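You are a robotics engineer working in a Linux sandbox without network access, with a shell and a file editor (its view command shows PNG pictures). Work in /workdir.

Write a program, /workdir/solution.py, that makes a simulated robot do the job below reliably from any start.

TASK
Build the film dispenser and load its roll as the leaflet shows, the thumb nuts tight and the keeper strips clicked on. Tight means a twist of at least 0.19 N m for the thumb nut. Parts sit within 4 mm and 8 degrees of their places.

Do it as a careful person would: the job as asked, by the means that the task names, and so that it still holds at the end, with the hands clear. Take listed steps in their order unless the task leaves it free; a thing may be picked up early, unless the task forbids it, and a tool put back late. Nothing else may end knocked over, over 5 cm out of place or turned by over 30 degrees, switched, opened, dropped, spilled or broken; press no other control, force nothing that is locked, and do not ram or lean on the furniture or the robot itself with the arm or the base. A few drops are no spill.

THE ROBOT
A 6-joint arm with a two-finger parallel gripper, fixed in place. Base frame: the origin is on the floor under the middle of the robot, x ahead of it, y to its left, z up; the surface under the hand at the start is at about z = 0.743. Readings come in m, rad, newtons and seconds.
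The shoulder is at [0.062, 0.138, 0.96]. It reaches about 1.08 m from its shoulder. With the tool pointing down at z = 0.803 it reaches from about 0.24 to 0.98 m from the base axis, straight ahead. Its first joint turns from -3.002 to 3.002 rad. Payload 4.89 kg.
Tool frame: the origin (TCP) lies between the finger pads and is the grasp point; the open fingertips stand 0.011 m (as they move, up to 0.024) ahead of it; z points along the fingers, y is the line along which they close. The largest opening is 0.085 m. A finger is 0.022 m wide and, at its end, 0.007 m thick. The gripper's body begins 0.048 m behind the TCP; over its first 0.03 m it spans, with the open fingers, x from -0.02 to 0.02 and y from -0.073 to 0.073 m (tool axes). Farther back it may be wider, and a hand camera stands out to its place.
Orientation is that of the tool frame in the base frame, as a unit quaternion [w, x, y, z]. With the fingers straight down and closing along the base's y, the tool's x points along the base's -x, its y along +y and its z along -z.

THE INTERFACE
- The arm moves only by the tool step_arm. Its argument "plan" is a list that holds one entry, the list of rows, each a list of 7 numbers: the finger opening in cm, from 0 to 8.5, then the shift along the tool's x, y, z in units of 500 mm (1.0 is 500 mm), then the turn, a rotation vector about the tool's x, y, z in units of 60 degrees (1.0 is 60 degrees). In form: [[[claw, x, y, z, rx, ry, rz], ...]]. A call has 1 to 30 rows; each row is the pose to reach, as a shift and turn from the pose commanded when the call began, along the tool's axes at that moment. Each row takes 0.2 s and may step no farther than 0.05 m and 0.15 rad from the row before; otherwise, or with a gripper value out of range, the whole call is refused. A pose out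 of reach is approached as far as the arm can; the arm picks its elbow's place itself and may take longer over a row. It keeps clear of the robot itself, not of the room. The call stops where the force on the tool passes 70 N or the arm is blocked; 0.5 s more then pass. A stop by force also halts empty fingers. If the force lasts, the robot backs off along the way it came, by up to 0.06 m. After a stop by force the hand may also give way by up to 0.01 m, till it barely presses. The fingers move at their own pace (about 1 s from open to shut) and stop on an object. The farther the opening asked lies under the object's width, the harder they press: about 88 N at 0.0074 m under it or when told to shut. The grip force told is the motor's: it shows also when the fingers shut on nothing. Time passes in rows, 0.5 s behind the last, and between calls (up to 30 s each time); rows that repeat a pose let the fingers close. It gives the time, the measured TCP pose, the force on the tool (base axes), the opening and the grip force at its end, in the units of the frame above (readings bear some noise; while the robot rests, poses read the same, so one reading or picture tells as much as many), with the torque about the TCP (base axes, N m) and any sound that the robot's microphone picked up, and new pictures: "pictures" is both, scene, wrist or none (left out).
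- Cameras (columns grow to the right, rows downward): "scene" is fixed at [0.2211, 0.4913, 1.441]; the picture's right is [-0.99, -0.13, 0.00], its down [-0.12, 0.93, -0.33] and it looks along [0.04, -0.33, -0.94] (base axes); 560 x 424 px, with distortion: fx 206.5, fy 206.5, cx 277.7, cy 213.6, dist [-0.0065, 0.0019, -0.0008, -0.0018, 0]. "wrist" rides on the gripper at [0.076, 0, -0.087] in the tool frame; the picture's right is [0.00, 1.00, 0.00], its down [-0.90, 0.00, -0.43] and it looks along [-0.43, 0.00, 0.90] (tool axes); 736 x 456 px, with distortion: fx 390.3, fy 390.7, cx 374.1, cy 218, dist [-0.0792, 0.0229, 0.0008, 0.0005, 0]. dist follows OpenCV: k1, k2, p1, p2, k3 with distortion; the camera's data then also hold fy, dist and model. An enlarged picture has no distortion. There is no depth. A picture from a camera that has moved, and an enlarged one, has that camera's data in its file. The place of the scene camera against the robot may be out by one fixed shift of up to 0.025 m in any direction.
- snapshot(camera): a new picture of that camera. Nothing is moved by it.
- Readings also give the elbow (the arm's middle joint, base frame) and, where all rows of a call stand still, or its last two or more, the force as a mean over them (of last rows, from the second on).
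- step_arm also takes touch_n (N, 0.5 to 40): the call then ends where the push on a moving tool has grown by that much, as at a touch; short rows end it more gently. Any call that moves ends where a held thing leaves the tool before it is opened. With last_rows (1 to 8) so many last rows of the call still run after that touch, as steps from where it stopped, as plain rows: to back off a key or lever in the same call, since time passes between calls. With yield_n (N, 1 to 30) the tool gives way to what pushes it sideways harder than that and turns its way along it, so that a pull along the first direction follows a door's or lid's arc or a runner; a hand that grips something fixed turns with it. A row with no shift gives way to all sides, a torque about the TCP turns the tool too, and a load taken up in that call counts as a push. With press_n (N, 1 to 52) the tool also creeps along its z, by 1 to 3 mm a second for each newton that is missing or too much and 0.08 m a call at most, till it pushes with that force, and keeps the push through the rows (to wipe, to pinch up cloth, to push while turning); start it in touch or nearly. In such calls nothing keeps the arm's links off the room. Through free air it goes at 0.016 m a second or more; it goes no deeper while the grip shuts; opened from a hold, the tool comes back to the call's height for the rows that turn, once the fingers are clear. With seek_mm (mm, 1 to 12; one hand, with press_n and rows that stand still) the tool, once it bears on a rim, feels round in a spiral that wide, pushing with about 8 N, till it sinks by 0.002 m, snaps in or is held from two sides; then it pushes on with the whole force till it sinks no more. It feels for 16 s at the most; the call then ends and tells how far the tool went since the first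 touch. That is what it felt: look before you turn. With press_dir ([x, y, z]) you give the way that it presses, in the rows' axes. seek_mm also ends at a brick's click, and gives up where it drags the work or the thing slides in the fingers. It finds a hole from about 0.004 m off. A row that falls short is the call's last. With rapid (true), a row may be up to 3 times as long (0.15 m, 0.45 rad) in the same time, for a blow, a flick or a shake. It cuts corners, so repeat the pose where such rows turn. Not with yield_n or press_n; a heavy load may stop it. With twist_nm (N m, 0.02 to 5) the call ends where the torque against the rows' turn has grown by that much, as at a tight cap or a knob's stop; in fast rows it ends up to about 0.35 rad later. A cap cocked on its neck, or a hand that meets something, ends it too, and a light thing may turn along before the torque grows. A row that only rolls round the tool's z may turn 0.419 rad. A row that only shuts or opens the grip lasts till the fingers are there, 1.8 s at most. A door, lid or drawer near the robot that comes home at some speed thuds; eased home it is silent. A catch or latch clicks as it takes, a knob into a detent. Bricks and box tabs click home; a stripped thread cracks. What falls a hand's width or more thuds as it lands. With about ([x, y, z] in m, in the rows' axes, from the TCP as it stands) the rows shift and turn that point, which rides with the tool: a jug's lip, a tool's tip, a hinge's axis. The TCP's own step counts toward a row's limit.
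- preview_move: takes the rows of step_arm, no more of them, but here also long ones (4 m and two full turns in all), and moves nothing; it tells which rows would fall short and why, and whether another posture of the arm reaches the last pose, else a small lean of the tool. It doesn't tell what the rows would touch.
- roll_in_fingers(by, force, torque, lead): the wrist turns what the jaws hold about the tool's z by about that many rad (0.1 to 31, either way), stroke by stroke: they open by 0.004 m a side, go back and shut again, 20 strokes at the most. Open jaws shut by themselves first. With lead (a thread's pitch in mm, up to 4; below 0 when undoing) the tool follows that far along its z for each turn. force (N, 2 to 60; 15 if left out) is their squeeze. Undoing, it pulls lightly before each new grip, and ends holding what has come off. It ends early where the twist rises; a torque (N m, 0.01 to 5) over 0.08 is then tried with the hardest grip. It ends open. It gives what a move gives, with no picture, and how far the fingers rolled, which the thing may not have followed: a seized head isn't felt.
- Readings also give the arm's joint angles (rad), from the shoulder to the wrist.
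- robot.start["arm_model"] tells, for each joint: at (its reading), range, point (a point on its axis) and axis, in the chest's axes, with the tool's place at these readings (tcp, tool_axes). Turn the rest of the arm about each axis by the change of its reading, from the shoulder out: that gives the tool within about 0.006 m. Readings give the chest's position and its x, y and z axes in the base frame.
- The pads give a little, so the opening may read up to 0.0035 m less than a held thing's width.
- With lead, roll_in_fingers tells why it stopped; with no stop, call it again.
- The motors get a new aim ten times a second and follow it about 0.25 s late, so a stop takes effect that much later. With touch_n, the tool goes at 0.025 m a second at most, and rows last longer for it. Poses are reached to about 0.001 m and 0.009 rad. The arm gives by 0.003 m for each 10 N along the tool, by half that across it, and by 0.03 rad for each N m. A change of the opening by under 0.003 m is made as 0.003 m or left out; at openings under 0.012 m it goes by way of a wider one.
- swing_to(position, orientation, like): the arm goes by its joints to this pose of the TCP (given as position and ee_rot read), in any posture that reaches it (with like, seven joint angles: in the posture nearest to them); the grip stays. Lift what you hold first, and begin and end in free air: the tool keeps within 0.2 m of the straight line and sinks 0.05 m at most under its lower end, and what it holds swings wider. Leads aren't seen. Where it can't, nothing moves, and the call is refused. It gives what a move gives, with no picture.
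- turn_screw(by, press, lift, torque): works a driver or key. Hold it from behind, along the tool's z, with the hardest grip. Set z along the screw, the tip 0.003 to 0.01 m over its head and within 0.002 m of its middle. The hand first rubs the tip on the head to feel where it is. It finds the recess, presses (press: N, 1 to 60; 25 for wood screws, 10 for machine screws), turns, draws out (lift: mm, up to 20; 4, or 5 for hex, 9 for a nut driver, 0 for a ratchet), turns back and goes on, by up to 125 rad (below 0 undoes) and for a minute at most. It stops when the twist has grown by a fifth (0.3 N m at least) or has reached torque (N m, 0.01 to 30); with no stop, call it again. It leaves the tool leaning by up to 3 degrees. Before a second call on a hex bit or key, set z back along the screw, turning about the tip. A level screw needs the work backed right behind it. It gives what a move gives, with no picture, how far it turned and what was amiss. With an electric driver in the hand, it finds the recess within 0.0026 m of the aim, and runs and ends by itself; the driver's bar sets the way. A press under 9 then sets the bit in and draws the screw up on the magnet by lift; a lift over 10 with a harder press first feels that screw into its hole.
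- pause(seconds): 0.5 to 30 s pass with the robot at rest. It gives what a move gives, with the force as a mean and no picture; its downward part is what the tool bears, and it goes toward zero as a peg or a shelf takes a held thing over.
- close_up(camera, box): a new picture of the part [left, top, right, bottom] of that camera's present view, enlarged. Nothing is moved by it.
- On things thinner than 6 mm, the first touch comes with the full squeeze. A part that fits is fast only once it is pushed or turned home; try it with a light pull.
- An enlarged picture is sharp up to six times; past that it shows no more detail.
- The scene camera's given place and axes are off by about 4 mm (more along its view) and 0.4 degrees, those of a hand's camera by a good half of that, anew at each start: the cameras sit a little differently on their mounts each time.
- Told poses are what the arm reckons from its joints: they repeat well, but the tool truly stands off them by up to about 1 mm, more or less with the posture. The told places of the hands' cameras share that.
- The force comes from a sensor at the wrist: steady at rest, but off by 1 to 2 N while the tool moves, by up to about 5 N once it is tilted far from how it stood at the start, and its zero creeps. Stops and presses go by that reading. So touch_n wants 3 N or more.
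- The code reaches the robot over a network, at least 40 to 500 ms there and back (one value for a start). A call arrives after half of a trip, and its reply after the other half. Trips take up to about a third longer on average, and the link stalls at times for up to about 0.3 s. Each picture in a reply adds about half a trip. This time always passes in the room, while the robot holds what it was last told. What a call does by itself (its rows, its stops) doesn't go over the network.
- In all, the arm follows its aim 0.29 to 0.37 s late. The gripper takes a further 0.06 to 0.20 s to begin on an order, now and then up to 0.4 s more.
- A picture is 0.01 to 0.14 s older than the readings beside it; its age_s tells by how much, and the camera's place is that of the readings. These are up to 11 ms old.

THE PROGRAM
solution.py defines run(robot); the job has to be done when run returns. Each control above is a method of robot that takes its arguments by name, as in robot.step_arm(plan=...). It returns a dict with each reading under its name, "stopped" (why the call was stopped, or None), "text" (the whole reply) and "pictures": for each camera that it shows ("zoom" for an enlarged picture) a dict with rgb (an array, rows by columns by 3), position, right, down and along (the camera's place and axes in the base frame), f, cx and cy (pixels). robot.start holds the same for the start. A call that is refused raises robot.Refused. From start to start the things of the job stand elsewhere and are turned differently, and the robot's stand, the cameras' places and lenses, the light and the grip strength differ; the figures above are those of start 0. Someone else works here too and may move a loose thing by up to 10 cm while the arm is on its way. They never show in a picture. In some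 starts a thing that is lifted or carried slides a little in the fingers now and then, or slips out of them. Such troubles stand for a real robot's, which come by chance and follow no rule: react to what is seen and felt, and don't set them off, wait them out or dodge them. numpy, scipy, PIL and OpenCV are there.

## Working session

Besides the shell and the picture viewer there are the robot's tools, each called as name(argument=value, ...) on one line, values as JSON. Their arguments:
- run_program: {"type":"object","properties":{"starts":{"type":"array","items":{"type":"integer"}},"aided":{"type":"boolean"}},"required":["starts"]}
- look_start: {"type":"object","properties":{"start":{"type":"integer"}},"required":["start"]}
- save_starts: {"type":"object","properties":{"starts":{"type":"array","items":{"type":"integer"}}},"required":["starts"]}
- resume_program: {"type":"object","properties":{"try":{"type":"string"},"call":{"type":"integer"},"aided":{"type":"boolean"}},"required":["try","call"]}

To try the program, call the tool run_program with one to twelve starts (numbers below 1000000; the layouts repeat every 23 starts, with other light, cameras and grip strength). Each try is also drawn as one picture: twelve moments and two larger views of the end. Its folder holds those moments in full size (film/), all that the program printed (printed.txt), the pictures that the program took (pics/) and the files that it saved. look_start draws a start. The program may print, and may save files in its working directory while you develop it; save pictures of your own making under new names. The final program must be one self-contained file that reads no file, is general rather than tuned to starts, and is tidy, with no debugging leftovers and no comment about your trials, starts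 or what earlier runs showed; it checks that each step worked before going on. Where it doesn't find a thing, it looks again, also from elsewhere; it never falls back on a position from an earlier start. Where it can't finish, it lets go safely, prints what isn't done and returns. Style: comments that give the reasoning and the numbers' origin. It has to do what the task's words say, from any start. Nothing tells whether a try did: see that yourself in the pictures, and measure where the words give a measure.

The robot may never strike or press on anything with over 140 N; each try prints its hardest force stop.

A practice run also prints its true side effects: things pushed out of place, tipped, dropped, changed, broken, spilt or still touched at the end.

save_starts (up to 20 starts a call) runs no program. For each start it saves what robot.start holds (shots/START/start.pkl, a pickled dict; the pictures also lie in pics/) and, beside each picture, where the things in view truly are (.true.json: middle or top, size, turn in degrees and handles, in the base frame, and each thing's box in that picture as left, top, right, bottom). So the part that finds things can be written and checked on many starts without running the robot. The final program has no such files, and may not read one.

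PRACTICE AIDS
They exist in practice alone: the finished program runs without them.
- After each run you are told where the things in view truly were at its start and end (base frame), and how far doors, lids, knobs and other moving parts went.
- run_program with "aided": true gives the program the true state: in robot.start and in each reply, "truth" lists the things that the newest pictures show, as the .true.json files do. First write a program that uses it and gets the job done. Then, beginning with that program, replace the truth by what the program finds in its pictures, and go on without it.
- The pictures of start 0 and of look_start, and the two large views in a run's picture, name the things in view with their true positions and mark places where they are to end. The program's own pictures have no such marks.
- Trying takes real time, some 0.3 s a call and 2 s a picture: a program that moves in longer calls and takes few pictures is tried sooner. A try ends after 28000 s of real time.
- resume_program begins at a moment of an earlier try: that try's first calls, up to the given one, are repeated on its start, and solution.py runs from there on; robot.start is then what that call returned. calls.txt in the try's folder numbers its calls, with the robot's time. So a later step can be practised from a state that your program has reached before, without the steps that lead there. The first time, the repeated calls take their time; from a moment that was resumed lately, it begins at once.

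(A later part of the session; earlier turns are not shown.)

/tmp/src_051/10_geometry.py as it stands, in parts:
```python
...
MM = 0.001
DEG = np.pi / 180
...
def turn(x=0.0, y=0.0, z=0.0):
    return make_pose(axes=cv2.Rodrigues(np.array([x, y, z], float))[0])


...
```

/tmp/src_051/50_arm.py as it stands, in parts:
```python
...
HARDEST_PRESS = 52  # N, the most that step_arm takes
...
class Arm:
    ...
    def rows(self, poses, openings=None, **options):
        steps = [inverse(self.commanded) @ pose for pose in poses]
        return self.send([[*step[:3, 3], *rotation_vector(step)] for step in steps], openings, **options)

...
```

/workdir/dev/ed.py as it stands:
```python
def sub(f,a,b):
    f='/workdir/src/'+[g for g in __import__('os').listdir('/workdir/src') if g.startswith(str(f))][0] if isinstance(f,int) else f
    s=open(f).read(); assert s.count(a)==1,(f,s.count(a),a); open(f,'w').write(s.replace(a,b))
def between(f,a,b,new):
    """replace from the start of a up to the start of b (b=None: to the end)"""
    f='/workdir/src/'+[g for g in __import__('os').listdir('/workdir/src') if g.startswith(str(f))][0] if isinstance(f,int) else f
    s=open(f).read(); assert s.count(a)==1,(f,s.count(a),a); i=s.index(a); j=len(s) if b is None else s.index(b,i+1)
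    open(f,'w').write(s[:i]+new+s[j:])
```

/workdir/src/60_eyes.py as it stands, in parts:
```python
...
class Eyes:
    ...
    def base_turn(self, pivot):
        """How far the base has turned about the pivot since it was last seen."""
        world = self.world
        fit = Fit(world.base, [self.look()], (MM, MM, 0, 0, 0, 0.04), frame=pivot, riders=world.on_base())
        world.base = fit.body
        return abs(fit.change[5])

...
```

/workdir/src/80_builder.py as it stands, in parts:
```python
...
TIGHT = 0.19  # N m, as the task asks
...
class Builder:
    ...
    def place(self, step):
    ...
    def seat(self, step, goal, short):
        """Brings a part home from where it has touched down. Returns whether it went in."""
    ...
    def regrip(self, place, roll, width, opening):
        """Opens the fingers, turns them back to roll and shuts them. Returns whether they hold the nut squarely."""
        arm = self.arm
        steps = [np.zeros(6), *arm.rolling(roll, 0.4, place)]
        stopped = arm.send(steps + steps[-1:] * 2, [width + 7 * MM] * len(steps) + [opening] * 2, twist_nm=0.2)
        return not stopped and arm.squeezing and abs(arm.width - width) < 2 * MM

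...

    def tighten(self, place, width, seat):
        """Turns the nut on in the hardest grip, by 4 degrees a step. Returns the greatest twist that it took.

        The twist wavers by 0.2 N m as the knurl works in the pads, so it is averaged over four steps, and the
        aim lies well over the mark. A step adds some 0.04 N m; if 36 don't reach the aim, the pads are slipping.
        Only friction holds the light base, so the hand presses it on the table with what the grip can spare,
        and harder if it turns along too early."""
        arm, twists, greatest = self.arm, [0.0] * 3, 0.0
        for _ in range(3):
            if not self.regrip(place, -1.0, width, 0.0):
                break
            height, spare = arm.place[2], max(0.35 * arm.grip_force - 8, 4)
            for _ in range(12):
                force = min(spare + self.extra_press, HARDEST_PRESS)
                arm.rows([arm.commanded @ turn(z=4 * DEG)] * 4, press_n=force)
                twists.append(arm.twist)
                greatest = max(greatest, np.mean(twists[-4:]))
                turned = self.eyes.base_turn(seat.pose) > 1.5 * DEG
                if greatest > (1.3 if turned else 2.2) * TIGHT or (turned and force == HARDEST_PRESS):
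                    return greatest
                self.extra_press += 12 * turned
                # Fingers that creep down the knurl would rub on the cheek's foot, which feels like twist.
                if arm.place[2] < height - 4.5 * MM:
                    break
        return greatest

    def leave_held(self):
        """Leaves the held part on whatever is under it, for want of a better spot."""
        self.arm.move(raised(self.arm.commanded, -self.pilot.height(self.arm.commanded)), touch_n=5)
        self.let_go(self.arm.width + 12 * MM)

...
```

```bash
cd /workdir; python3 - <<'P'
exec(open('dev/ed.py').read())
sub(60,"return abs(fit.change[5])","return fit.change[5]")
between(80,'''    def tighten(self''','''    def leave_held''','''    def tighten(self, place, width, seat):
        """Turns the nut on in the hardest grip, by 4 degrees a step. Returns the greatest twist that it took.

        The twist wavers by 0.2 N m as the knurl works in the pads, so it is averaged over four steps, and the
        aim lies well over the mark. A step adds some 0.04 N m; if 36 don't reach the aim, the pads are slipping.
        Only friction holds the base, so the hand presses it on the table with what the grip can spare. A base
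        that turns along could sweep parts away; then a lower aim has to do, and the hand presses harder."""
        arm, twists, greatest, base_turn = self.arm, [0.0] * 3, 0.0, 0.0
        for _ in range(3):
            if not self.regrip(place, -1.0, width, 0.0):
                break
            height, most = arm.place[2], min(0.5 * arm.grip_force, HARDEST_PRESS)
            for _ in range(12):
                force = min(max(0.35 * arm.grip_force - 8, 4) + self.extra_press, most)
                arm.rows([arm.commanded @ turn(z=4 * DEG)] * 4, press_n=force)
                twists.append(arm.twist)
                greatest = max(greatest, np.mean(twists[-4:]))
                base_turn += self.eyes.base_turn(seat.pose)
                if abs(base_turn) > 1.5 * DEG:
                    base_turn, self.extra_press = 0.0, self.extra_press + 10
                    if greatest > 1.25 * TIGHT or force == most:
                        return greatest
                if greatest > 2.2 * TIGHT:
                    return greatest
                # Fingers that creep down the knurl would rub on the cheek's foot, which feels like twist.
                if arm.place[2] < height - 4.5 * MM or not arm.squeezing:
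                    break
        return greatest

''')
P
cat src/60_eyes.py; cat runs/054_start368/printed.txt runs/054_start374/printed.txt
```

```text
# --------------------------------------------------------------------------
# Looking. All of it is done with the wrist camera, whose mount is measured
# against the base.
# --------------------------------------------------------------------------

class Eyes:
    # The fingers fill the picture's lower part, so things are put above its middle.
    AIM = unit([0, -0.17, 1])

    def __init__(self, robot, pilot):
        self.robot, self.pilot, self.arm, self.world = robot, pilot, pilot.arm, pilot.world
        self.mount = inverse(self.arm.pose) @ Picture(robot.start["pictures"]["wrist"]).told
        self.mount_error = np.eye(4)
        self.colours = self.bench = None
        self.tours, self.false_leads = 0, []

    def look(self, zoom=False):
        if zoom:
            rows, columns = np.shape(self.robot.start["pictures"]["wrist"]["rgb"])[:2]
            box = [int(0.135 * columns), 0, int(0.865 * columns), int(0.73 * rows)]
            data = self.robot.close_up(camera="wrist", box=box)["pictures"]["zoom"]
        else:
            data = self.robot.snapshot(camera="wrist")["pictures"]["wrist"]
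        fingers = Body("hand", self.arm.pose, MM, hand_shape(int(round(self.arm.width / MM)), True))
        return Picture(data, self.mount_error, [fingers])

    def viewpoint(self, target, distance, roll=0.0, pointing=-UP):
        """The tool's pose for a picture of target. Where it has to, it leans or stays farther off.

        Leaning outward or inward adds to the arm's reach; leaning to the right keeps the arm off its mast."""
        arm, outward = self.arm, self.arm.outward(target)
        leans = (0, 0.1, -0.1, 0.2, -0.2, 0.3, -0.3, 0.4, 0.5, 0.6, 0.7, 0.8)
        for right, farther, lean in itertools.product((0, 0.2, 0.4, 0.7), (0, 0.04, 0.08, 0.14, 0.2), leans):
            along, place = unit(pointing + lean * outward + right * np.cross(outward, UP)), np.array(target, float)
            for _ in range(3):
                pose = arm.pose_with(place, along, np.clip(roll, -2.7, 2.7))
                place += target - apply(pose @ self.mount, self.AIM * (distance + farther))
                place += max(0.0, 0.3 - arm.radius(place)) * arm.outward(place)
            if arm.reaches(pose, 0.01) and self.pilot.free(pose, 20 * MM, WIDE_OPEN):
                return pose
        raise Setback("no place to look from")

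    def look_from(self, pose, zoom=False):
        self.pilot.travel(pose, WIDE_OPEN)
        return self.look(zoom)

    def view(self, target, distance, roll=0.0, pointing=-UP, zoom=False):
        return self.look_from(self.viewpoint(target, distance, roll, pointing), zoom)

    # ---- The base ----

    def find_base(self):
        """Sweeps round the robot until the base shows. Returns a picture of it."""
        arm = self.arm
        ahead = bearing(arm.outward(arm.place))
        for radius, swing in itertools.product((0.65, 0.8, 0.5), (0, 30, -30, 60, -60, 90, -90)):
            with contextlib.suppress(Setback):
                return self.home_in(arm.shoulder + radius * level(ahead + swing * DEG))
        raise Setback("the base was not found")

    def home_in(self, place):
        """Looks for a pale plate round place and makes sure from above that it is the base."""
        for least in (0.55, 0.7, 0.7):
            target = np.array([*place[:2], TABLE_GUESS + BASE.top * MM])
            picture = self.view(target, 0.46)
            score, base = spot_base(picture, target, np.geomspace(0.92, 1.24, 6) * MM)
            if score < least:
                break
            place = base.place
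            if length(place - target) < 0.05:
                fit = fit_either_way(base, [picture], (5 * MM, 5 * MM, 12 * MM, 0, 0, 0.03))
                if fit.support > 0.7:
                    self.world.base = fit.body
                    return picture
        raise Setback("the base is not here")

    def measure_base(self):
        """Measures the base and the camera's mount together, from views all round and a touch."""
        world, arm = self.world, self.arm
        middle, views = world.base.middle, ((0.42, 0, 0), (0.3, 85, 0), (0.28, 155, 0), (0.22, 0, 0.25), (0.3, -85, 0))
        pictures = [self.view(middle, distance, roll * DEG, unit(lean * arm.outward(middle) - UP), zoom=True)
                    for distance, roll, lean in views if roll < 90 or arm.radius(middle) < 0.8]
        base = fit_either_way(world.base, pictures[:1], (3 * MM, 3 * MM, 5 * MM, 0, 0, 0.01)).body
        error, fits = self.mount_error, []
        for picture in pictures:
            fits.append(Fit(base, [picture.remounted(error)], (5 * MM, 5 * MM, 7 * MM, 0.006, 0.006, 0.01)))
            base, error = calibrate(base, error, fits)
        fits = [Fit(base, [picture.remounted(error)], (MM, MM, MM, 0.002, 0.002, 0.003)) for picture in pictures]
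        if any(fit.support < 0.6 or length(fit.change[:3]) > 2 * MM for fit in fits):
            raise Setback("the views of the base don't agree")
        world.base = base
        touched = self.feel(base.to_world((0, 0, BASE.top)))
        world.base, self.mount_error = calibrate(base, error, fits, touched)

    def feel(self, point):
        """The point, near this one, at which the shut fingertips meet something on their way down."""
        arm = self.arm
        above = arm.pose_with(point + (fingertip(0) + 15 * MM) * UP, -UP, 0)
        self.pilot.travel(above, 0.0)
        arm.tare()
        felt = arm.move(raised(above, -30 * MM), speed=0.015, touch_n=4)
        if felt:
            arm.rows([arm.commanded] * 3, press_n=4)
        touched = arm.place - fingertip(0) * UP
        arm.move(above)
        if not felt:
            raise Setback("the base is not where it was seen")
        return touched

    def locate_base(self, picture, others=()):
        """Follows the base as it slides a little under the work. False if the picture doesn't bear it out."""
        world = self.world
        for spread in ((MM, MM, 0, 0, 0, 0.005), (6 * MM, 6 * MM, 0, 0, 0, 0.03)):
            fit = Fit(world.base, [picture], spread, others, riders=world.on_base())
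            if fit.presence > 0.7:
                world.base = fit.body
                return True
        return False

    def base_turn(self, pivot):
        """How far the base has turned about the pivot since it was last seen."""
        world = self.world
        fit = Fit(world.base, [self.look()], (MM, MM, 0, 0, 0, 0.04), frame=pivot, riders=world.on_base())
        world.base = fit.body
        return fit.change[5]

    def find_base_again(self):
        """Finds the base, with all that is on it, after somebody has moved it."""
        world, old = self.world, self.world.base
        size = 2 * old.scale * np.array([BASE.half_length, BASE.half_width])
        for roll in (0, 1.2, -1.2):
            picture = self.view(old.middle, 0.55, roll)
            view = TopView(picture, old.to_world((0, 0, BASE.top)), 0.36, 4 * MM)
            covered = (1 - self.colours.maps(picture)["table"]) * (1 - picture.silhouette([world.leaflet]))
            held = self.pilot.bodies(self.arm.pose)[2:]
            fits = []
            for _, place in view.patches(view.of(covered), size, 45, 0.3, 2):
                for angle in (0, np.pi):
                    base = old.at(raised(place, -BASE.top * old.scale) @ turn(z=angle))
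                    fits.append(Fit(base, [picture], (12 * MM, 12 * MM, 0, 0, 0, 0.06), held,
                                    riders=[part.moved(base.pose) for part in world.fitted.values()]))
            fit = max(fits, key=lambda fit: fit.support, default=None)
            if fit and fit.presence > 0.7:
                world.base = fit.body
                return
        raise Setback("the base was not found again")

    # ---- The loose parts ----

    def set_up(self):
        """Finds the base, the leaflet and the parts."""
        world = self.world
        self.colours = Colours(self.find_base(), world.base)
        # The base stands about square to the bench, whose frame has y away from the robot.
        outward = bearing(self.arm.outward(world.base.place))
        outward += wrap(bearing(world.base.pose[:3, 1]) - outward, np.pi / 2)
        self.bench, self.tours = shift(*world.base.place) @ turn(z=outward - np.pi / 2), 0
        pictures = list(self.tour())
        leaflet = spot_leaflet(pictures, self.colours, world.base, level(outward))
        if not leaflet:
            raise Setback("the leaflet was not found")
        world.leaflet = leaflet
        self.measure_base()
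        pictures = [picture.remounted(self.mount_error) for picture in pictures]
        world.leaflet = spot_leaflet(pictures, self.colours, world.base, level(outward)) or leaflet
        world.outline = spot_table(pictures, self.colours, world.base.place)
        self.locate_rest(pictures, [self.take_stock(picture) for picture in pictures], world.base.place, 0.7)

    def tour(self):
        """Overlapping pictures of the whole bench. Each tour looks from other places than the last."""
        aside, back, roll = ((0, 0, 0), (0.18, -0.08, 0.6), (-0.18, 0.08, -0.6))[self.tours % 3]
        self.tours += 1
        for column, x in enumerate((-0.38, 0, 0.38)):
            for y in (-0.22, -0.06, 0.1, 0.26)[::(-1) ** column]:
                target = apply(self.bench, (x + aside, y + back, 0))
                # This roll lays the picture's long side along the bench.
                square = wrap(bearing(self.arm.outward(target)) - bearing(self.bench[:3, 1])) - 0.25
                with contextlib.suppress(Setback):
                    yield self.view(target, 0.48, square + roll)

    def take_stock(self, picture, sought=None, radius=0.42):
        """Strikes out the parts that the picture shows to be gone and enters those that it shows.

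        A strip of the plate between fitted parts can pass for a part, so there only the sought kind counts."""
        world, maps = self.world, loose_maps(picture, self.colours, self.world)
        for part in list(world.loose):
            top = part.skin[part.skin[:, 2] >= part.middle[2]]
            if picture.shows(top, world.fixed()).mean() > 0.8 and cover(picture, maps, part) < 0.35:
                del world.loose[part]
        centre = picture.on_level(picture.to_pixels(self.AIM), world.table)
        for quality, part in sorted(spot_parts(picture, maps, centre, radius, world), key=lambda entry: -entry[0]):
            if world.inside_edge(part.middle) < -0.05 or (world.over_plate(part.middle) and part.kind != sought):
                continue
            if quality > SURE or not any(same_place(part, lead) for lead in self.false_leads if lead.kind == part.kind):
                world.add(part, quality)
        return maps

    def search(self, kind, near):
        """Looks round near, then over the base and then the whole bench, till all parts of this kind are found."""
        world = self.world
        places = [np.array([*point[:2], world.table]) for point in (near, world.base.place)]
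        views = (self.view(place, 0.4, roll) for place in places for roll in (0, 1.5, -1.5))
        for picture in itertools.chain(views, self.tour()):
            self.take_stock(picture, kind)
            if world.all_found(kind):
                break

    def two_views(self, part):
        """Pictures of a part from either side of its length, 30 degrees apart, which together tell its height."""
        distance = 0.21 + 0.5 * length((part.bounds[1] - part.bounds[0])[:2])
        outward = self.arm.outward(part.middle)
        across = part.level_frame[:3, 1] if part.kind not in ROUND else np.cross(UP, outward)
        # The second view is reckoned from the first, so the side with less room has to come first.
        pairs = []
        for side in sorted((across, -across), key=lambda side: -side @ outward):
            with contextlib.suppress(Setback):
                first = self.viewpoint(part.middle, distance, 0, unit(-UP - 0.3 * side))
                second = self.viewpoint(part.middle, distance, 0, unit(first[:3, 2] + 0.57 * side))
                pairs.append((min((second - first)[:3, 2] @ side, 0.35), first, second))
        if not pairs:
            raise Setback(f"the {part.kind} can't be looked at")
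        return [self.look_from(pose) for pose in max(pairs, key=lambda pair: pair[0])[1:]]

    def side_views(self, part):
        """Enlarged pictures of a long part's two flanks, from about 45 degrees."""
        for side in np.outer((1, -1), part.level_frame[:3, 1]):
            # The camera is turned to the outside, where its own tilt adds to that of the tool.
            pointing = unit(-UP - 0.55 * side)
            roll = self.arm.roll_of(tool_pose(part.middle, np.cross(side, UP), pointing))
            yield self.view(part.middle, 0.21, roll, pointing, zoom=True)

    def inspect(self, guess):
        """The part's exact pose; what lies round it is entered too."""
        world = self.world
        pictures = self.two_views(guess)
        maps = [self.take_stock(picture, guess.kind, 0.22) for picture in pictures]
        near = [part for part in world.loose if part.kind == guess.kind and length(part.middle - guess.middle) < 0.03]
        guess = min(near, key=lambda part: length(part.middle - guess.middle), default=guess)
        world.loose.pop(guess, None)
        fit = fit_closely(guess, pictures, maps, world)
        if fit.presence < 0.6 or min(cover(*view, fit.body) for view in zip(pictures, maps)) < 0.4:
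            self.false_leads.append(guess)
            raise Lost(f"the {guess.kind} is not where it seemed to be", guess)
        part = pocket_down(fit.body, list(self.side_views(fit.body))) if guess.kind == "keeper" else fit.body
        world.add(part, 1.0)
        self.locate_rest(pictures, maps, part.middle, 0.16)
        return part

    def locate_rest(self, pictures, maps, centre, radius):
        """Renews what is known of the rest within radius of centre."""
        world = self.world
        points = [spot_wood(*view, centre, radius, world) for view in zip(pictures, maps)]
        if world.rest:
            points.append(world.rest.skin[length((world.rest.skin - centre)[:, :2]) > radius])
        world.rest = Cloud(np.vstack(points)) if sum(map(len, points)) else None

    def last_look(self, part):
        """The part as seen from just above it; somebody may have moved it while the arm was on its way."""
        world, picture = self.world, self.look()
        maps = loose_maps(picture, self.colours, world)
        spread = (MM, MM, 0, 0, 0, 0.01 * (part.kind not in ROUND))
        fit = Fit(part, with_maps([picture], [maps], part, world), spread, world.fixed(), part.level_frame)
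        if fit.presence < 0.5:
            del world.loose[part]
            raise Lost(f"the {part.kind} has been moved", part)
        return fit.body

    def locate_held(self, picture):
        """Measures the held part, which may have slid or turned between the pads, and returns it."""
        arm, world = self.arm, self.world
        part, pads = world.held.moved(arm.pose), arm.pose @ shift(z=fingertip(arm.width) - 6 * MM)
        still = Fit(part, [picture], (MM, 0.6 * MM, 0.6 * MM, 0.004, 0.008, 0.006), frame=pads)
        slid = Fit(part, [picture], (6 * MM, 0.6 * MM, 4 * MM, 0.01, 0.12, 0.01), frame=pads)
        fit = slid if slid.support > still.support + 0.08 else still
        if part.kind in RODS:
            fit = fit_ends(fit.body, [picture])
        # Some 80 % of a held part's edges show; only 65 % of a bar's, which is as dark as the shade under it.
        if fit.presence < (0.58 if part.kind == "bar" else 0.7):
            raise Setback(f"the {part.kind} has shifted in the fingers")
        world.held = in_hand(part.at(fit.body.pose), arm.pose)
        return world.held.moved(arm.pose)

    def locate_seat(self, step, picture, held):
        """The step's seat, measured on the very part that takes it: the cheeks have play on their studs."""
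        world, seat = self.world, step.seat(self.world.base)
        if step.kind in RODS:
            return seat
        bodies = [world.base, *world.on_base()]
        cheeks = [body for body in bodies if body.kind == "cheek" and step.kind == "keeper"]
        taker = min(cheeks, key=lambda cheek: length(cheek.place - seat.place), default=world.base)
        others = [held, *(body for body in bodies if body is not taker)]
        fit = Fit(taker, [picture], (0.5 * MM, 0.5 * MM, 0, 0, 0, 0.004), others, seat.pose)
        return seat.at(seat.pose @ nudge(fit.change))

    def views_along_slots(self, target, distance):
        """Pictures of the base from its left, its right and above; the first two show the floors of the slots."""
        along = make_pose(target, self.world.base.pose[:3, :3]) @ turn(x=np.pi)
        roll = wrap(self.arm.roll_of(along), np.pi)
        for roll in (roll, roll - np.copysign(np.pi, roll), 0):
            picture = self.view(target, distance, roll)
            if not self.locate_base(picture):
                self.find_base_again()
                raise Setback("the base has been moved")
            yield picture

    def sees_fitted(self, step, picture):
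        """Whether the picture shows the step's part in its seat, or None if that is hidden."""
        world, seat = self.world, step.seat(self.world.base)
        others = [world.base, *world.on_base(but=step.name)]
        fit = Fit(seat, [picture], (MM, 0 if step.kind == "bar" else MM, 0.5 * MM, 0.005, 0.005, 0.005), others)
        if fit.share_seen < 0.3:
            return None
        if step.kind == "bar":
            # A bar's dark flank may not show against the shade under it, but a slot without a pin shows blue.
            x = (BAR.half_body + BAR.half_length) / 2
            pins = seat.to_world([[(side * x, y, BAR.pin_radius) for y in (0, -1.5, 1.5)] for side in (-1, 1)])
            empty = sample(self.colours.maps(picture)["cheek"], picture.project(pins)).min(1) > 0.9
            return fit.presence > 0.3 and not empty.any() if picture.shows(pins[:, 0], others).all() else None
        part = fit_ends(fit.body, [picture], others).body if step.kind in RODS else fit.body
        return fit.presence > 0.55 and step.holds(world.base, part)


rear right nut: the nut slipped out of the fingers
front right nut: the nut slipped out of the fingers
*DROP roller at [228. -72.  46.]
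front roller: the roller slipped out of the fingers
*DROP keeper at [87. 36. 63.]
right keeper: the keeper slipped out of the fingers
right keeper: the keeper is not where it seemed to be
right keeper: the keeper is not where it seemed to be
right keeper: the keeper is not where it seemed to be
right keeper: the keeper is not where it seemed to be
right keeper: the keeper is not where it seemed to be
right keeper: the keeper is not where it seemed to be
right keeper: the keeper is not where it seemed to be
right keeper: giving up
Not done: right keeper, film roll, post, dish
calls 807 clock 1600.1 wall 1518 cpu 218
*DROP cheek at [58. 57. 51.]
right cheek: the cheek slipped out of the fingers
*DROP nut at [24. 84. 49.]
rear right nut: the nut slipped out of the fingers
*DROP bar at [36. 42. 82.]
rear bar: the bar slipped out of the fingers
front bar: the bar has shifted in the fingers
*DROP keeper at [-35. -74.  69.]
right keeper: the keeper slipped out of the fingers
right keeper: the keeper is not where it seemed to be
right keeper: the keeper is not where it seemed to be
right keeper: the keeper is not where it seemed to be
right keeper: no keeper was found
right keeper: the keeper is not where it seemed to be
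right keeper: the keeper is not where it seemed to be
right keeper: the keeper is not where it seemed to be
right keeper: giving up
Not done: right keeper, film roll, post, dish
calls 1093 clock 2495.8 wall 1989 cpu 277
```

```bash
cd /workdir; cat src/45_finding.py
```

```text
# --------------------------------------------------------------------------
# Finding things in a picture.
# --------------------------------------------------------------------------

class TopView:
    """A picture seen from straight above: a square of cells on the level plane through centre."""

    def __init__(self, picture, centre, radius, cell):
        self.centre, self.cell, self.middle = np.array(centre, float), cell, int(radius / cell)
        across, along = np.meshgrid(*2 * [np.arange(-self.middle, self.middle + 1) * cell])
        self.points = self.centre + np.dstack([across, along, 0 * across])
        self.pixels = picture.project(self.points)
        self.seen = (picture.contains(self.pixels) & (np.hypot(across, along) < radius)
                     & (sample(picture.hand_mask, self.pixels) == 0))

    def of(self, image):
        return sample(image, self.pixels) * self.seen

    def patches(self, likeness, size, turns, least, most):
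        """Up to most patches of this length and width that stand out in the map likeness (0 to 1).

        A patch scores its mean likeness, less that just beside it and that just beyond its ends,
        so a larger or longer area of the same colour scores low. Gives (score, pose) for each."""
        long, wide = (2 * int(round(side / self.cell / 2 - 0.5)) + 1 for side in size)
        rim = 2 * max(2, int(8 * MM / self.cell))
        found, likeness = [], likeness.astype(np.float32)
        while len(found) < most and likeness.sum() > least * long * wide:
            best = (least, None, None)
            for angle in np.arange(turns) * np.pi / turns:
                spin = cv2.getRotationMatrix2D((self.middle, self.middle), angle / DEG, 1)
                spun = cv2.warpAffine(likeness, spin, likeness.shape)
                inside, wider, longer = (cv2.boxFilter(spun, -1, box, normalize=False)
                                         for box in ((long, wide), (long, wide + rim), (long + rim, wide)))
                score = inside / (long * wide) - (0.6 * (wider - inside) / long + 0.4 * (longer - inside) / wide) / rim
                _, top, _, at = cv2.minMaxLoc(score)
                if top > best[0]:
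                    best = (top, angle, cv2.invertAffineTransform(spin) @ (*at, 1))
            score, angle, at = best
            if at is None:
                break
            found.append((score, shift(*self.centre) @ shift(*(at - self.middle) * self.cell) @ turn(z=angle)))
            outline = cv2.boxPoints((tuple(at), (long + 2, wide + 2), angle / DEG))
            cv2.fillConvexPoly(likeness, outline.round().astype(np.int32), 0)
        return found


def ramp(value, low, high):
    """0 at low, 1 at high, even between."""
    return np.clip((value - low) / (high - low), 0, 1)


def spot_base(picture, centre, scales):
    """Poses and scales at which a pale plate of the base's proportions lies in the picture."""
    view = TopView(picture, centre, 0.48, 4 * MM)
    # The base is pale in all three colours and the table is not, whatever the colour cast.
    dullest = view.of(picture.rgb.min(2).astype(np.float32))
    dark, pale = np.percentile(dullest[view.seen], [25, 93])
    likeness = ramp(dullest, 0.7 * dark + 0.3 * pale, 0.45 * dark + 0.55 * pale + 1)
    found = [(score, Body("base", raised(pose, -BASE.top * scale), scale)) for scale in scales
             for score, pose in view.patches(likeness, 2 * scale * np.array([BASE.half_length, BASE.half_width]),
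                                             45, 0.5, 1)]
    return max(found, key=lambda entry: entry[0], default=(0, None))


def fit_either_way(base, pictures, spread):
    """The base's outline is the same either way round; the studs and the socket tell which it is."""
    return max((Fit(base.at(base.pose @ turn(z=angle)), pictures, spread) for angle in (0, np.pi)),
               key=lambda fit: fit.support)


def calibrate(base, mount_error, fits, touched=None):
    """The base's pose and scale and the camera's mount error that explain all these fits at once.

    touched is a point of the plate's top that the fingertips have felt."""
    edges = []
    for probe in (fit.probes[0] for fit in fits):
        on_edge, offsets = probe.matches(1.5)
        pixels = probe.pixels + offsets[:, None] * probe.normals
        edges.append((probe.picture, probe.points[on_edge], pixels[on_edge], probe.normals[on_edge]))

    def changed(x):
        return Body("base", base.pose @ nudge(x[:6]), base.scale * (1 + x[6])), mount_error @ nudge(x[7:])

    def misses(x):
        body, error = changed(x)
        # In pixels; the other terms are weighed so that their usual error counts as one pixel.
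        terms = [((picture.to_pixels(apply(inverse(picture.told @ error), body.to_world(points))) - pixels)
                  * normals).sum(1) for picture, points, pixels, normals in edges]
        terms += [error[:3, 3] / (6 * MM), rotation_vector(error) / 0.008, body.pose[2, :2] / 0.002,
                  (body.place - base.place) / 0.03]
        if touched is not None:
            terms.append(np.full(100, body.to_own(touched)[2] - BASE.top))
        return np.concatenate(terms)

    return changed(least_squares(misses, np.zeros(13), x_scale=MM, loss="soft_l1", f_scale=0.5).x)


class Colours:
    """Tells the parts from the table by their tint: the logarithms of red and of blue over green.

    The base's plate is taken as white, which removes the camera's colour cast. The tints are
    then about: table (-0.35, 0.05), cheek (-0.5, 0.6), dish (-0.7, -0.5), roller (0.55, -1),
    post (0.15, -0.8), the wooden rest (0.2, -0.4), the film CREAM and the other parts GREY.
    The limits below lie between these."""

    GREY, CREAM = np.array([(-0.03, 0.04), (-0.01, -0.07)], np.float32)

    def __init__(self, picture, base):
        view = TopView(picture, base.place, 0.25, 4 * MM)
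        colours = sample(picture.rgb, view.pixels)
        gap = base.distance(view.points + BASE.top * base.scale * UP)
        self.white = np.median(colours[view.seen & (gap < 2 * MM)], 0).astype(np.float32)
        tints = self._split(colours[view.seen & (gap > 15 * MM)])[:, :2]
        strength = length(tints - self.GREY)
        self.table = np.median(tints[strength >= min(0.12, np.median(strength))], 0)

    def _split(self, rgb):
        red, green, blue = np.moveaxis(np.log(rgb / self.white + 0.03), -1, 0)
        return np.stack([red - green, blue - green, green], -1)

    def maps(self, picture):
        """For each kind of thing, how much each pixel looks like it (0 to 1)."""
        split = self._split(cv2.GaussianBlur(picture.rgb.astype(np.float32), (0, 0), 0.7))
        tint, red, blue = split[..., :2], split[..., 0], split[..., 1]
        bare = (length(tint - self.table) < 0.5 * length(self.table - self.GREY)) & (picture.hand_mask == 0)
        bare = cv2.morphologyEx(bare.astype(np.uint8), cv2.MORPH_OPEN, disc(2))
        # Sheen and shade change the table's look, so parts are compared with the table near them.
        usual = np.array([*self.table, np.median(split[..., 2][bare >= bare.max()])], np.float32)
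        weight = cv2.blur(bare.astype(np.float32), (151, 151))[..., None]
        table = (cv2.blur(split * bare[..., None], (151, 151)) + 0.01 * usual) / (weight + 0.01)
        grey, cream = (ramp(length(tint - own) / length(table[..., :2] - own), 0.7, 0.4)
                       for own in (self.GREY, self.CREAM))
        light, bluer = split[..., 2] - table[..., 2], blue - table[..., 1]
        return {"table": bare, "bar": grey, "nut": grey * ramp(light, 0.2, 0.0),
                "keeper": grey * ramp(light, 0.0, 0.25), "roll": cream * ramp(light, -0.2, 0.0),
                "cheek": ramp(bluer, 0.1, 0.25), "roller": ramp(red, 0.2, 0.35),
                "dish": ramp(bluer, -0.08, -0.18) * ramp(red, -0.1, -0.25),
                "post": ramp(blue, -0.2, -0.4) * ramp(np.abs(red - 0.1), 0.35, 0.25),
                "wood": ramp(red, 0.0, 0.1) * ramp(blue, -0.08, -0.2)}


def spot_table(pictures, colours, centre):
    """The outline of the table's top, as rows of x and y."""
    views = [TopView(picture, centre, 0.8, 8 * MM) for picture in pictures]
    times_bare = sum(view.of(colours.maps(picture)["table"]) for view, picture in zip(views, pictures))
    bare = times_bare > 0.4 * sum(view.seen for view in views)
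    outlines = cv2.findContours(cv2.morphologyEx(bare.astype(np.uint8), cv2.MORPH_CLOSE, disc(5)),
                                cv2.RETR_EXTERNAL, cv2.CHAIN_APPROX_SIMPLE)[0]
    columns, rows = max(outlines, key=cv2.contourArea)[:, 0].T
    return views[0].points[rows, columns, :2].astype(np.float32)


def spot_leaflet(pictures, colours, base, outward):
    """The leaflet on its easel, as a board to keep clear of, or None.

    Its foot is the longest straight border, facing the robot, of the large white area that no
    picture shows as table. The board is 0.32 m tall and leans back by about 35 degrees; 28 are
    assumed to be safe."""
    views = [TopView(picture, base.place + 0.15 * outward, 0.65, 4 * MM) for picture in pictures]
    paper, table = np.zeros((2, *views[0].seen.shape))
    for picture, view in zip(pictures, views):
        maps = colours.maps(picture)
        paper += view.of(maps["keeper"] * (1 - picture.silhouette([base], 3)))
        table += view.of(maps["table"])
    times_seen = sum(view.seen for view in views)
    area = cv2.morphologyEx((paper > 0.3 * times_seen).astype(np.uint8), cv2.MORPH_CLOSE, disc(5))
    area[(table > 0.5 * times_seen) | (base.distance(views[0].points) < 8 * MM)] = 0
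    outlines = cv2.findContours(area, cv2.RETR_EXTERNAL, cv2.CHAIN_APPROX_NONE)[0]
    area = cv2.morphologyEx(cv2.drawContours(area, outlines, -1, 1, -1), cv2.MORPH_OPEN, disc(9))
    outlines = cv2.findContours(area, cv2.RETR_EXTERNAL, cv2.CHAIN_APPROX_NONE)[0]
    if not outlines:
        return None
    columns, rows = max(outlines, key=cv2.contourArea)[:, 0].T
    border = views[0].points[rows, columns]
    lines = []
    for angle in bearing(outward) + np.arange(-45, 46) * DEG:
        depth = border @ level(angle)
        near = np.abs(depth - np.arange(depth.min(), depth.min() + 0.06, 2 * MM)[:, None]) < 4 * MM
        on_line = near[near.sum(1).argmax()]
        lines.append((on_line.sum(), angle, depth[on_line].mean()))
    _, angle, depth = max(lines)
    foot = shift(*depth * level(angle)[:2], base.place[2]) @ turn(z=angle - np.pi / 2)
    along, back, _ = apply(inverse(foot), border).T / MM
    shape = Shape()
    shape.box((along[np.abs(back) < 15].min() - 10, 0, 0), (along[np.abs(back) < 15].max() + 10, 150, 330))
    return Body("leaflet", foot @ turn(x=-28 * DEG), MM, shape)


def loose_maps(picture, colours, world):
    """The colour maps without the things that are known to stand fixed.

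    On the plate, grey parts don't show by their tint. There, whatever has edges that the base and
    its fitted parts don't account for is taken for one."""
    maps, fitted, base = colours.maps(picture), world.on_base(), world.base
    plate, covered = picture.silhouette([base], 2), picture.silhouette(fitted, 2)
    pixel = base.distance(picture.eye) / picture.focal[0]
    known = np.zeros_like(plate)
    for skin in skins_of(base.shape)[1:]:
        cv2.fillConvexPoly(known, cv2.convexHull(picture.project(base.to_world(skin)).round().astype(np.int32)), 1)
    known = cv2.dilate(known | covered | picture.hand_mask, disc(2 * MM / pixel))
    plain = cv2.erode(plate, disc(2 + 4 * MM / pixel)) > known
    across, down, grain = picture.slopes(1)
    edges = (np.hypot(across.mean(2), down.mean(2)) > 0.008 + 1.5 * grain) & plain
    tabletop = np.zeros_like(plate)
    bare = cv2.findNonZero(cv2.morphologyEx(maps["table"], cv2.MORPH_OPEN, disc(7)) | plate)
    if bare is not None:
        tabletop = cv2.dilate(cv2.fillConvexPoly(tabletop, cv2.convexHull(bare), 1), disc(2))
    maps["leaflet"] = picture.silhouette([world.leaflet], 2)
    tabletop &= 1 - maps["leaflet"]
    for kind in LIES:
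        alike = GREY_KINDS if kind in GREY_KINDS else (kind,)
        if kind in GREY_KINDS:
            wide = np.ptp(lying(kind, turn(), base.scale).skin[:, 1])
            stray = cv2.morphologyEx(edges.astype(np.uint8), cv2.MORPH_CLOSE, disc(0.6 * wide / pixel))
            maps[kind] = maps[kind] * np.where(plate > picture.silhouette(fitted), stray, 1)
        maps[kind] = (maps[kind] * (tabletop > picture.silhouette([part for part in fitted if part.kind in alike], 3))
                      ).astype(np.float32)
    return maps


def fit_lying(kind, lie, place, scale, pictures, others=(), loosely=False):
    """The best fit of a part that lies that way at about this level pose, either way round.

    loosely lets it lean as well, as on an edge or another part."""
    body = lying(kind, lie, scale)
    long, wide, _ = body.bounds[1] - body.bounds[0]
    if kind in ROUND:
        turns, spin = (1, 0) if abs(lie[2, 2]) > 0.9 else (8, 0.25)
    else:
        turns, spin = 1 if kind in RODS else 2, 0.25 * wide / long + 0.03
    spread = np.array([3 * MM + 0.1 * wide, 3 * MM + 0.1 * wide, MM, 0, 0, spin])
    if kind in RODS:
        # A rod may lie on the table, on its rest 10 mm higher, or with one end on each.
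        place, spread = raised(place, 5 * MM), spread + (0.2 * wide, 0, 3 * MM, 0, 0.03, 0)
    if loosely:
        spread += (0, 0, 4 * MM, 0.15 * (kind not in RODS), 0.12, 0)
    return max((Fit(body.moved(place @ turn(z=angle)), pictures, spread, others, place)
                for angle in np.arange(turns) * 2 * np.pi / turns), key=merit)


def merit(fit):
    """Ranks fits of a part in different lies, by the edges found less those missed.

    The count matters because one lie may have all the edges of another and some more."""
    return np.sqrt(fit.count) * (fit.support - 0.5) * (1.1 if upright(fit.body) else 1)


def with_maps(pictures, maps, part, world):
    """What to fit a loose part to.

    A shiny rod's flank may be as dark as the table, while its gloss and its shadow have strong edges.
    So its colour map is used too: as a fourth colour and, unless the rod is grey on grey, by itself."""
    if part.kind not in RODS:
        return pictures
    layers = [100 * 4 ** m[part.kind] for m in maps]
    views = [picture.showing(picture.rgb, layer) for picture, layer in zip(pictures, layers)]
    if part.kind in GREY_KINDS and (world.over_plate(part.middle) or world.leaflet.distance(part.skin).min() < 0.01):
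        return views + pictures
    return views + [picture.showing(layer, layer) for picture, layer in zip(pictures, layers)]


def fit_ends(rod, pictures, others=()):
    """A rod's flanks fit wherever it lies along them, so its ends are sought apart, up to 30 mm either way.

    A shoulder can pass for the end of a pin, so another place than the expected one has to fit clearly better."""
    fits = {k: Fit(Body(rod.kind, rod.pose @ shift(x=4 * k * MM), rod.scale, ROD_ENDS[rod.kind]),
                   pictures, (1.5 * MM, 0, 0, 0, 0, 0), others) for k in range(-7, 8)}
    scores = {k: np.sqrt(fit.count) * (fit.support + fit.presence - 0.5) * (0.75 if k else 1)
              for k, fit in fits.items()}
    return fits[max(scores, key=scores.get)]


def fit_closely(guess, pictures, maps, world):
    """A part's pose from two close views. It is taken to lie flat unless another pose fits clearly better."""
    def worth(fit):
        coloured = min(cover(*view, fit.body) for view in zip(pictures, maps))
        return fit.support + coloured - min(1, 10 * world.sunk(fit.body))

    kind, scale, others = guess.kind, guess.scale, world.fixed()
    views = with_maps(pictures, maps, guess, world)
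    spin = 0.03 * (kind not in ROUND or abs(guess.pose[2, 2]) < 0.9)
    free = Fit(guess, views, (4 * MM, 3 * MM, 5 * MM, 0.06 * (kind not in RODS), 0.06, spin), others, guess.level_frame)
    if free.presence < 0.7 or worth(free) < 1.25:
        fits = [fit_lying(kind, lie, place, scale, views, others, True) for lie in LIES[kind]
                for place in places_aloft(lying(kind, lie, scale), guess.middle, pictures, maps, world)]
        free = max([free, *fits], key=worth)
    for seat in world.open_seats(kind):
        # A part that fell just over its seat has dropped into it, or hangs askew on it.
        if length((seat.middle - guess.middle)[:2]) < 0.03:
            seated = Fit(seat, views, (MM, MM, MM, 0, 0, 0), others)
            askew = [Fit(seat.at(raised(seat.pose, 10 * MM) @ turn(x=tilt)), views,
                         (3 * MM, 3 * MM, 4 * MM, 0.15 * (kind not in RODS), 0.08, spin), others)
                     for tilt in (0, 0.3, -0.3)]
            free = max([free, seated, *askew], key=lambda fit: worth(fit) + 0.1 * (fit is seated))
    if kind in RODS:
        free = Fit(guess.at(fit_ends(free.body, views, others).body.pose), views, (MM, MM, MM, 0, 0.01, 0.01), others)
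    place = raised(free.body.level_frame, world.floor(free.body.middle) - free.body.middle[2])
    if kind in RODS:
        flat = Fit(lying(kind, turn(), scale).moved(place), views, (1.5 * MM, 3 * MM, 0.5 * MM, 0, 0, spin), others)
        # Whatever a rod might rest on would lift it by more than this.
        margin = 0.04 if free.body.bounds[1][2] > flat.body.bounds[1][2] + 5.5 * MM else 0.25
    else:
        flat, margin = max((fit_lying(kind, lie, place, scale, views, others) for lie in LIES[kind]), key=merit), 0.1
    return free if worth(free) > worth(flat) + margin else flat


def pocket_down(keeper, pictures):
    """The keeper, turned about its length so that its pocket is on the face where the pictures show one.

    The pocket's end walls make that face's brightness vary lengthwise by over 5 %, against under
    3 % on a plain face. If no face shows this, the pocket is underneath."""
    def turned(body, quarters):
        return body.at(turned_about(body.pose, body.middle, turn(*body.pose[:3, 0] * quarters * np.pi / 2)))

    def unevenness(quarters):
        body = turned(seen, quarters)
        picture = min(pictures, key=lambda picture: unit(picture.eye - body.place) @ body.pose[:3, 2])
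        patch = np.dstack(np.meshgrid(np.arange(56, 63.6, 0.25), np.arange(-3.5, 3.6, 0.25), 0))
        ends = [sample(picture.rgb, picture.project(body.to_world(side * patch))) for side in (-1, 1)]
        return min(np.median(np.log(cv2.medianBlur(end, 5).mean(2) + 10).std(1)) for end in ends)

    seen = Fit(keeper, pictures, (MM, MM, MM, 0.05, 0.005, 0.01), frame=keeper.level_frame).body
    *open_to_view, under = sorted(range(4), key=lambda quarters: turned(keeper, quarters).pose[2, 2])
    return turned(keeper, max((0.04, under), *((unevenness(quarters), quarters) for quarters in open_to_view))[1])


def footprints(view, likeness, body, least, most):
    """(score, level pose under it) of the patches in a top view that are as large as this lying body."""
    long, wide, tall = body.bounds[1] - body.bounds[0]
    turns = 1 if abs(long / wide - 1) < 0.1 else max(18, int(3 * long / wide))
    patches = view.patches(likeness, (long, wide), turns, least, most)
    return [(score, raised(place, -tall / 2)) for score, place in patches]


def places_aloft(body, centre, pictures, maps, world):
    """The two likeliest places of a part at unknown height: where its patches in both pictures agree."""
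    found = []
    for height in world.table + body.middle[2] + np.arange(0, 0.07, 0.008):
        views = [TopView(picture, (*centre[:2], height), body.bounds[1][0] + 0.05, 2 * MM) for picture in pictures]
        likeness = np.mean([view.of(m[body.kind]) for view, m in zip(views, maps)], 0) ** 2
        found += footprints(views[0], likeness, body, 0.2, 1)
    return [place for _, place in sorted(found, key=lambda entry: -entry[0])[:2]]


def cover(picture, maps, part):
    """How much of the part's place in the picture has its colour; up to half may be in front of the leaflet."""
    inside = picture.silhouette([part]) > picture.hand_mask
    return maps[part.kind][inside].sum() / max((inside > maps["leaflet"]).sum(), inside.sum() / 2, 1)


def spot_wood(picture, maps, centre, radius, world):
    """Points of the rods' wooden rest, which is 13 mm high, round centre."""
    view = TopView(picture, (*centre[:2], world.table + 10 * world.base.scale), radius, 3 * MM)
    wood = maps["wood"] * (1 - picture.silhouette([*world.loose, *world.fixed()], 3))
    points = view.points[cv2.morphologyEx(view.of(wood), cv2.MORPH_OPEN, np.ones((2, 2))) > 0.5]
    points = points[np.array([world.inside_edge(point) > 0 for point in points], bool)]
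    return np.vstack([points + height * world.base.scale * UP for height in (3, -1, -5)])


def spot_parts(picture, maps, centre, radius, world):
    """(quality, part) for the loose parts round centre, a point on the table, that the picture shows whole.

    A patch of the right colour and size gives a guess. If the part's edges don't bear it out, it
    remains as a poor one, for a closer look."""
    scale = world.base.scale
    for kind, count in world.missing().items():
        model = lying(kind, turn(), scale)
        long, wide, tall = model.bounds[1] - model.bounds[0]
        view = TopView(picture, centre + tall / 2 * UP, radius, max(2 * MM, wide / 14))
        for score, place in footprints(view, view.of(maps[kind]), model, 0.35, count + 2):
            ends = apply(place, [(side * (long / 2 + 6 * MM), 0, tall / 2) for side in (-1, 0, 1)])
            if not picture.shows(ends).all() or (length(ends - view.centre) > radius).any():
                continue
            floor = world.floor(place[:3, 3])
            place[:3, 3] = picture.on_level(picture.project(ends[1]), floor + tall / 2) - tall / 2 * UP
            best = (SURE * score, model.moved(place))
            for lie in LIES[kind]:
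                fit = fit_lying(kind, lie, place, scale, with_maps([picture], [maps], best[1], world))
                if fit.presence > 0.65 and fit.share_seen > 0.8 and cover(picture, maps, fit.body) > 0.55:
                    sureness = fit.presence if kind in RODS else fit.support * (1 if upright(fit.body) else 0.7)
                    best = max(best, (score * sureness, fit.body), key=lambda entry: entry[0])
                    if fit.support > 0.75:
                        break
            yield best


def same_place(body, other):
    """Whether two sightings cover much the same piece of the table."""
    if length(body.middle - other.middle) > 0.12:
        return False
    other = other.at(raised(other.pose, body.middle[2] - other.middle[2]))
    return max((a.distance(b.skin) < 4 * MM).mean() for a, b in ((body, other), (other, body))) > 0.4
```

```bash
cd /workdir; for r in 054_start368 054_start374; do echo $r; awk '/DROP keeper/{f=1} f' runs/$r/log.txt | grep -v "step_arm" | head -14 | cut -c1-170; done; for r in 054_start369 054_start370; do grep -B9 "didn't get the keeper" runs/$r/log.txt | cut -c1-170; done
```

```text
054_start368
054_start374
[724 1562s]  sees left keeper True
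[724 1562s] PRINT left keeper: done
[724 1562s]  grip keeper [380.3 471.7 742.4] r 0.57 cost 6.5 fits 0 lean 45 roll 0.0 open+6 t 0.2
[729 1571s]   fit fit_closely keeper 0.93/0.93 n 276 err [-1.   0.3  2.2] tilt 180 pic [727, 729]
[735 1585s]   fit pocket_down keeper 0.94/0.97 n 472 [  0.4  -0.1  -1.6 -51.1   0.8   1.3] err [-0.7  0.6  0.6] tilt 180 pic [732, 735]
[735 1585s]  grip keeper [373.  476.3 741.2] r 0.57 cost 4.1 fits 0 lean 7 roll -0.4 open+18 t 0.0
[738 1590s]   fit last_look keeper 0.90/0.95 n 182 [ 0.2 -0.2  0.   0.   0.  -0.1] err [-0.8  0.4  2.2] tilt 180 pic [738]
[740 1594s]    step_arm {'touch_n': 6} [374.9 474.7 767.4] F [0.3 0.1 0.6] Mz 0.02 w 0.0316 0.0 []
[745 1601s]    step_arm {} [374.9 474.5 767.5] F [ 0.6 -0.4  0.4] Mz -0.01 w 0.0056 0.1 ['stopped in row 2: the held thing left the tool; the commanded pose is now the me
[747 1605s] PRINT right keeper: the fingers didn't get the keeper
--
[758 1626s]  grip keeper [408.  511.2 741. ] r 0.62 None t 0.0
[758 1626s]  grip keeper [373.4 527.6 741. ] r 0.61 None t 0.0
[758 1626s]  grip keeper [337.4 514.7 741. ] r 0.58 None t 0.0
[758 1626s]  grip keeper [321.  480.1 741. ] r 0.55 None t 0.0
[758 1626s]  grip keeper [333.9 444.1 741. ] r 0.52 None t 0.0
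[758 1626s]  grip keeper [368.5 427.7 741. ] r 0.53 None t 0.0
[762 1637s]   fit last_look keeper 0.84/0.95 n 185 [ 0.1  0.   0.   0.   0.  -1.3] err [-1.  -0.2  2. ] tilt 180 pic [762]
[767 1646s]    step_arm {'touch_n': 6} [373.7 476.6 767.1] F [-0.6 -0.5  0.9] Mz -0.02 w 0.032 0.0 []
[769 1648s]    step_arm {} [373.7 476.6 766.9] F [-0.1 -0.6  0.1] Mz -0.01 w 0.0044 0.1 ['stopped in row 2: the held thing left the tool; the commanded pose is now the me
[771 1652s] PRINT right keeper: the fingers didn't get the keeper
[649 1524s]   fit sees_fitted keeper 0.93/0.95 n 134 [ 0.4 -0.2  0.2  2.4  0.7  3.2] err [-0.1 -0.3  1.2] tilt 0 pic [649]
[649 1524s]  sees left keeper True
[649 1524s] PRINT left keeper: done
[649 1524s]  grip keeper [438.7 242.6 750. ] r 0.45 cost 0.2 fits 1 lean 0 roll -1.6 open+18 t 0.0
[654 1533s]   fit fit_closely keeper 0.98/0.98 n 248 err [ 0.3  0.2 -0.3] tilt 0 pic [652, 654]
[660 1546s]   fit pocket_down keeper 0.97/0.98 n 444 [ 0.2  0.4  0.6 -8.4 -0.  -0.1] err [-0.2  0.2  0.4] tilt 0 pic [657, 660]
[660 1546s]  grip keeper [439.3 242.2 748.7] r 0.45 cost 0.2 fits 1 lean 0 roll -1.6 open+18 t 0.0
[663 1551s]   fit last_look keeper 0.92/1.00 n 179 [0.1 0.1 0.  0.  0.  0.5] err [ 0.2  0.3 -0.3] tilt 0 pic [663]
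[665 1556s]    step_arm {'touch_n': 6} [439.3 242.6 770.2] F [-0.4 -0.2  0.1] Mz -0.05 w 0.0308 0.2 []
[669 1563s] PRINT right keeper: the fingers didn't get the keeper
```

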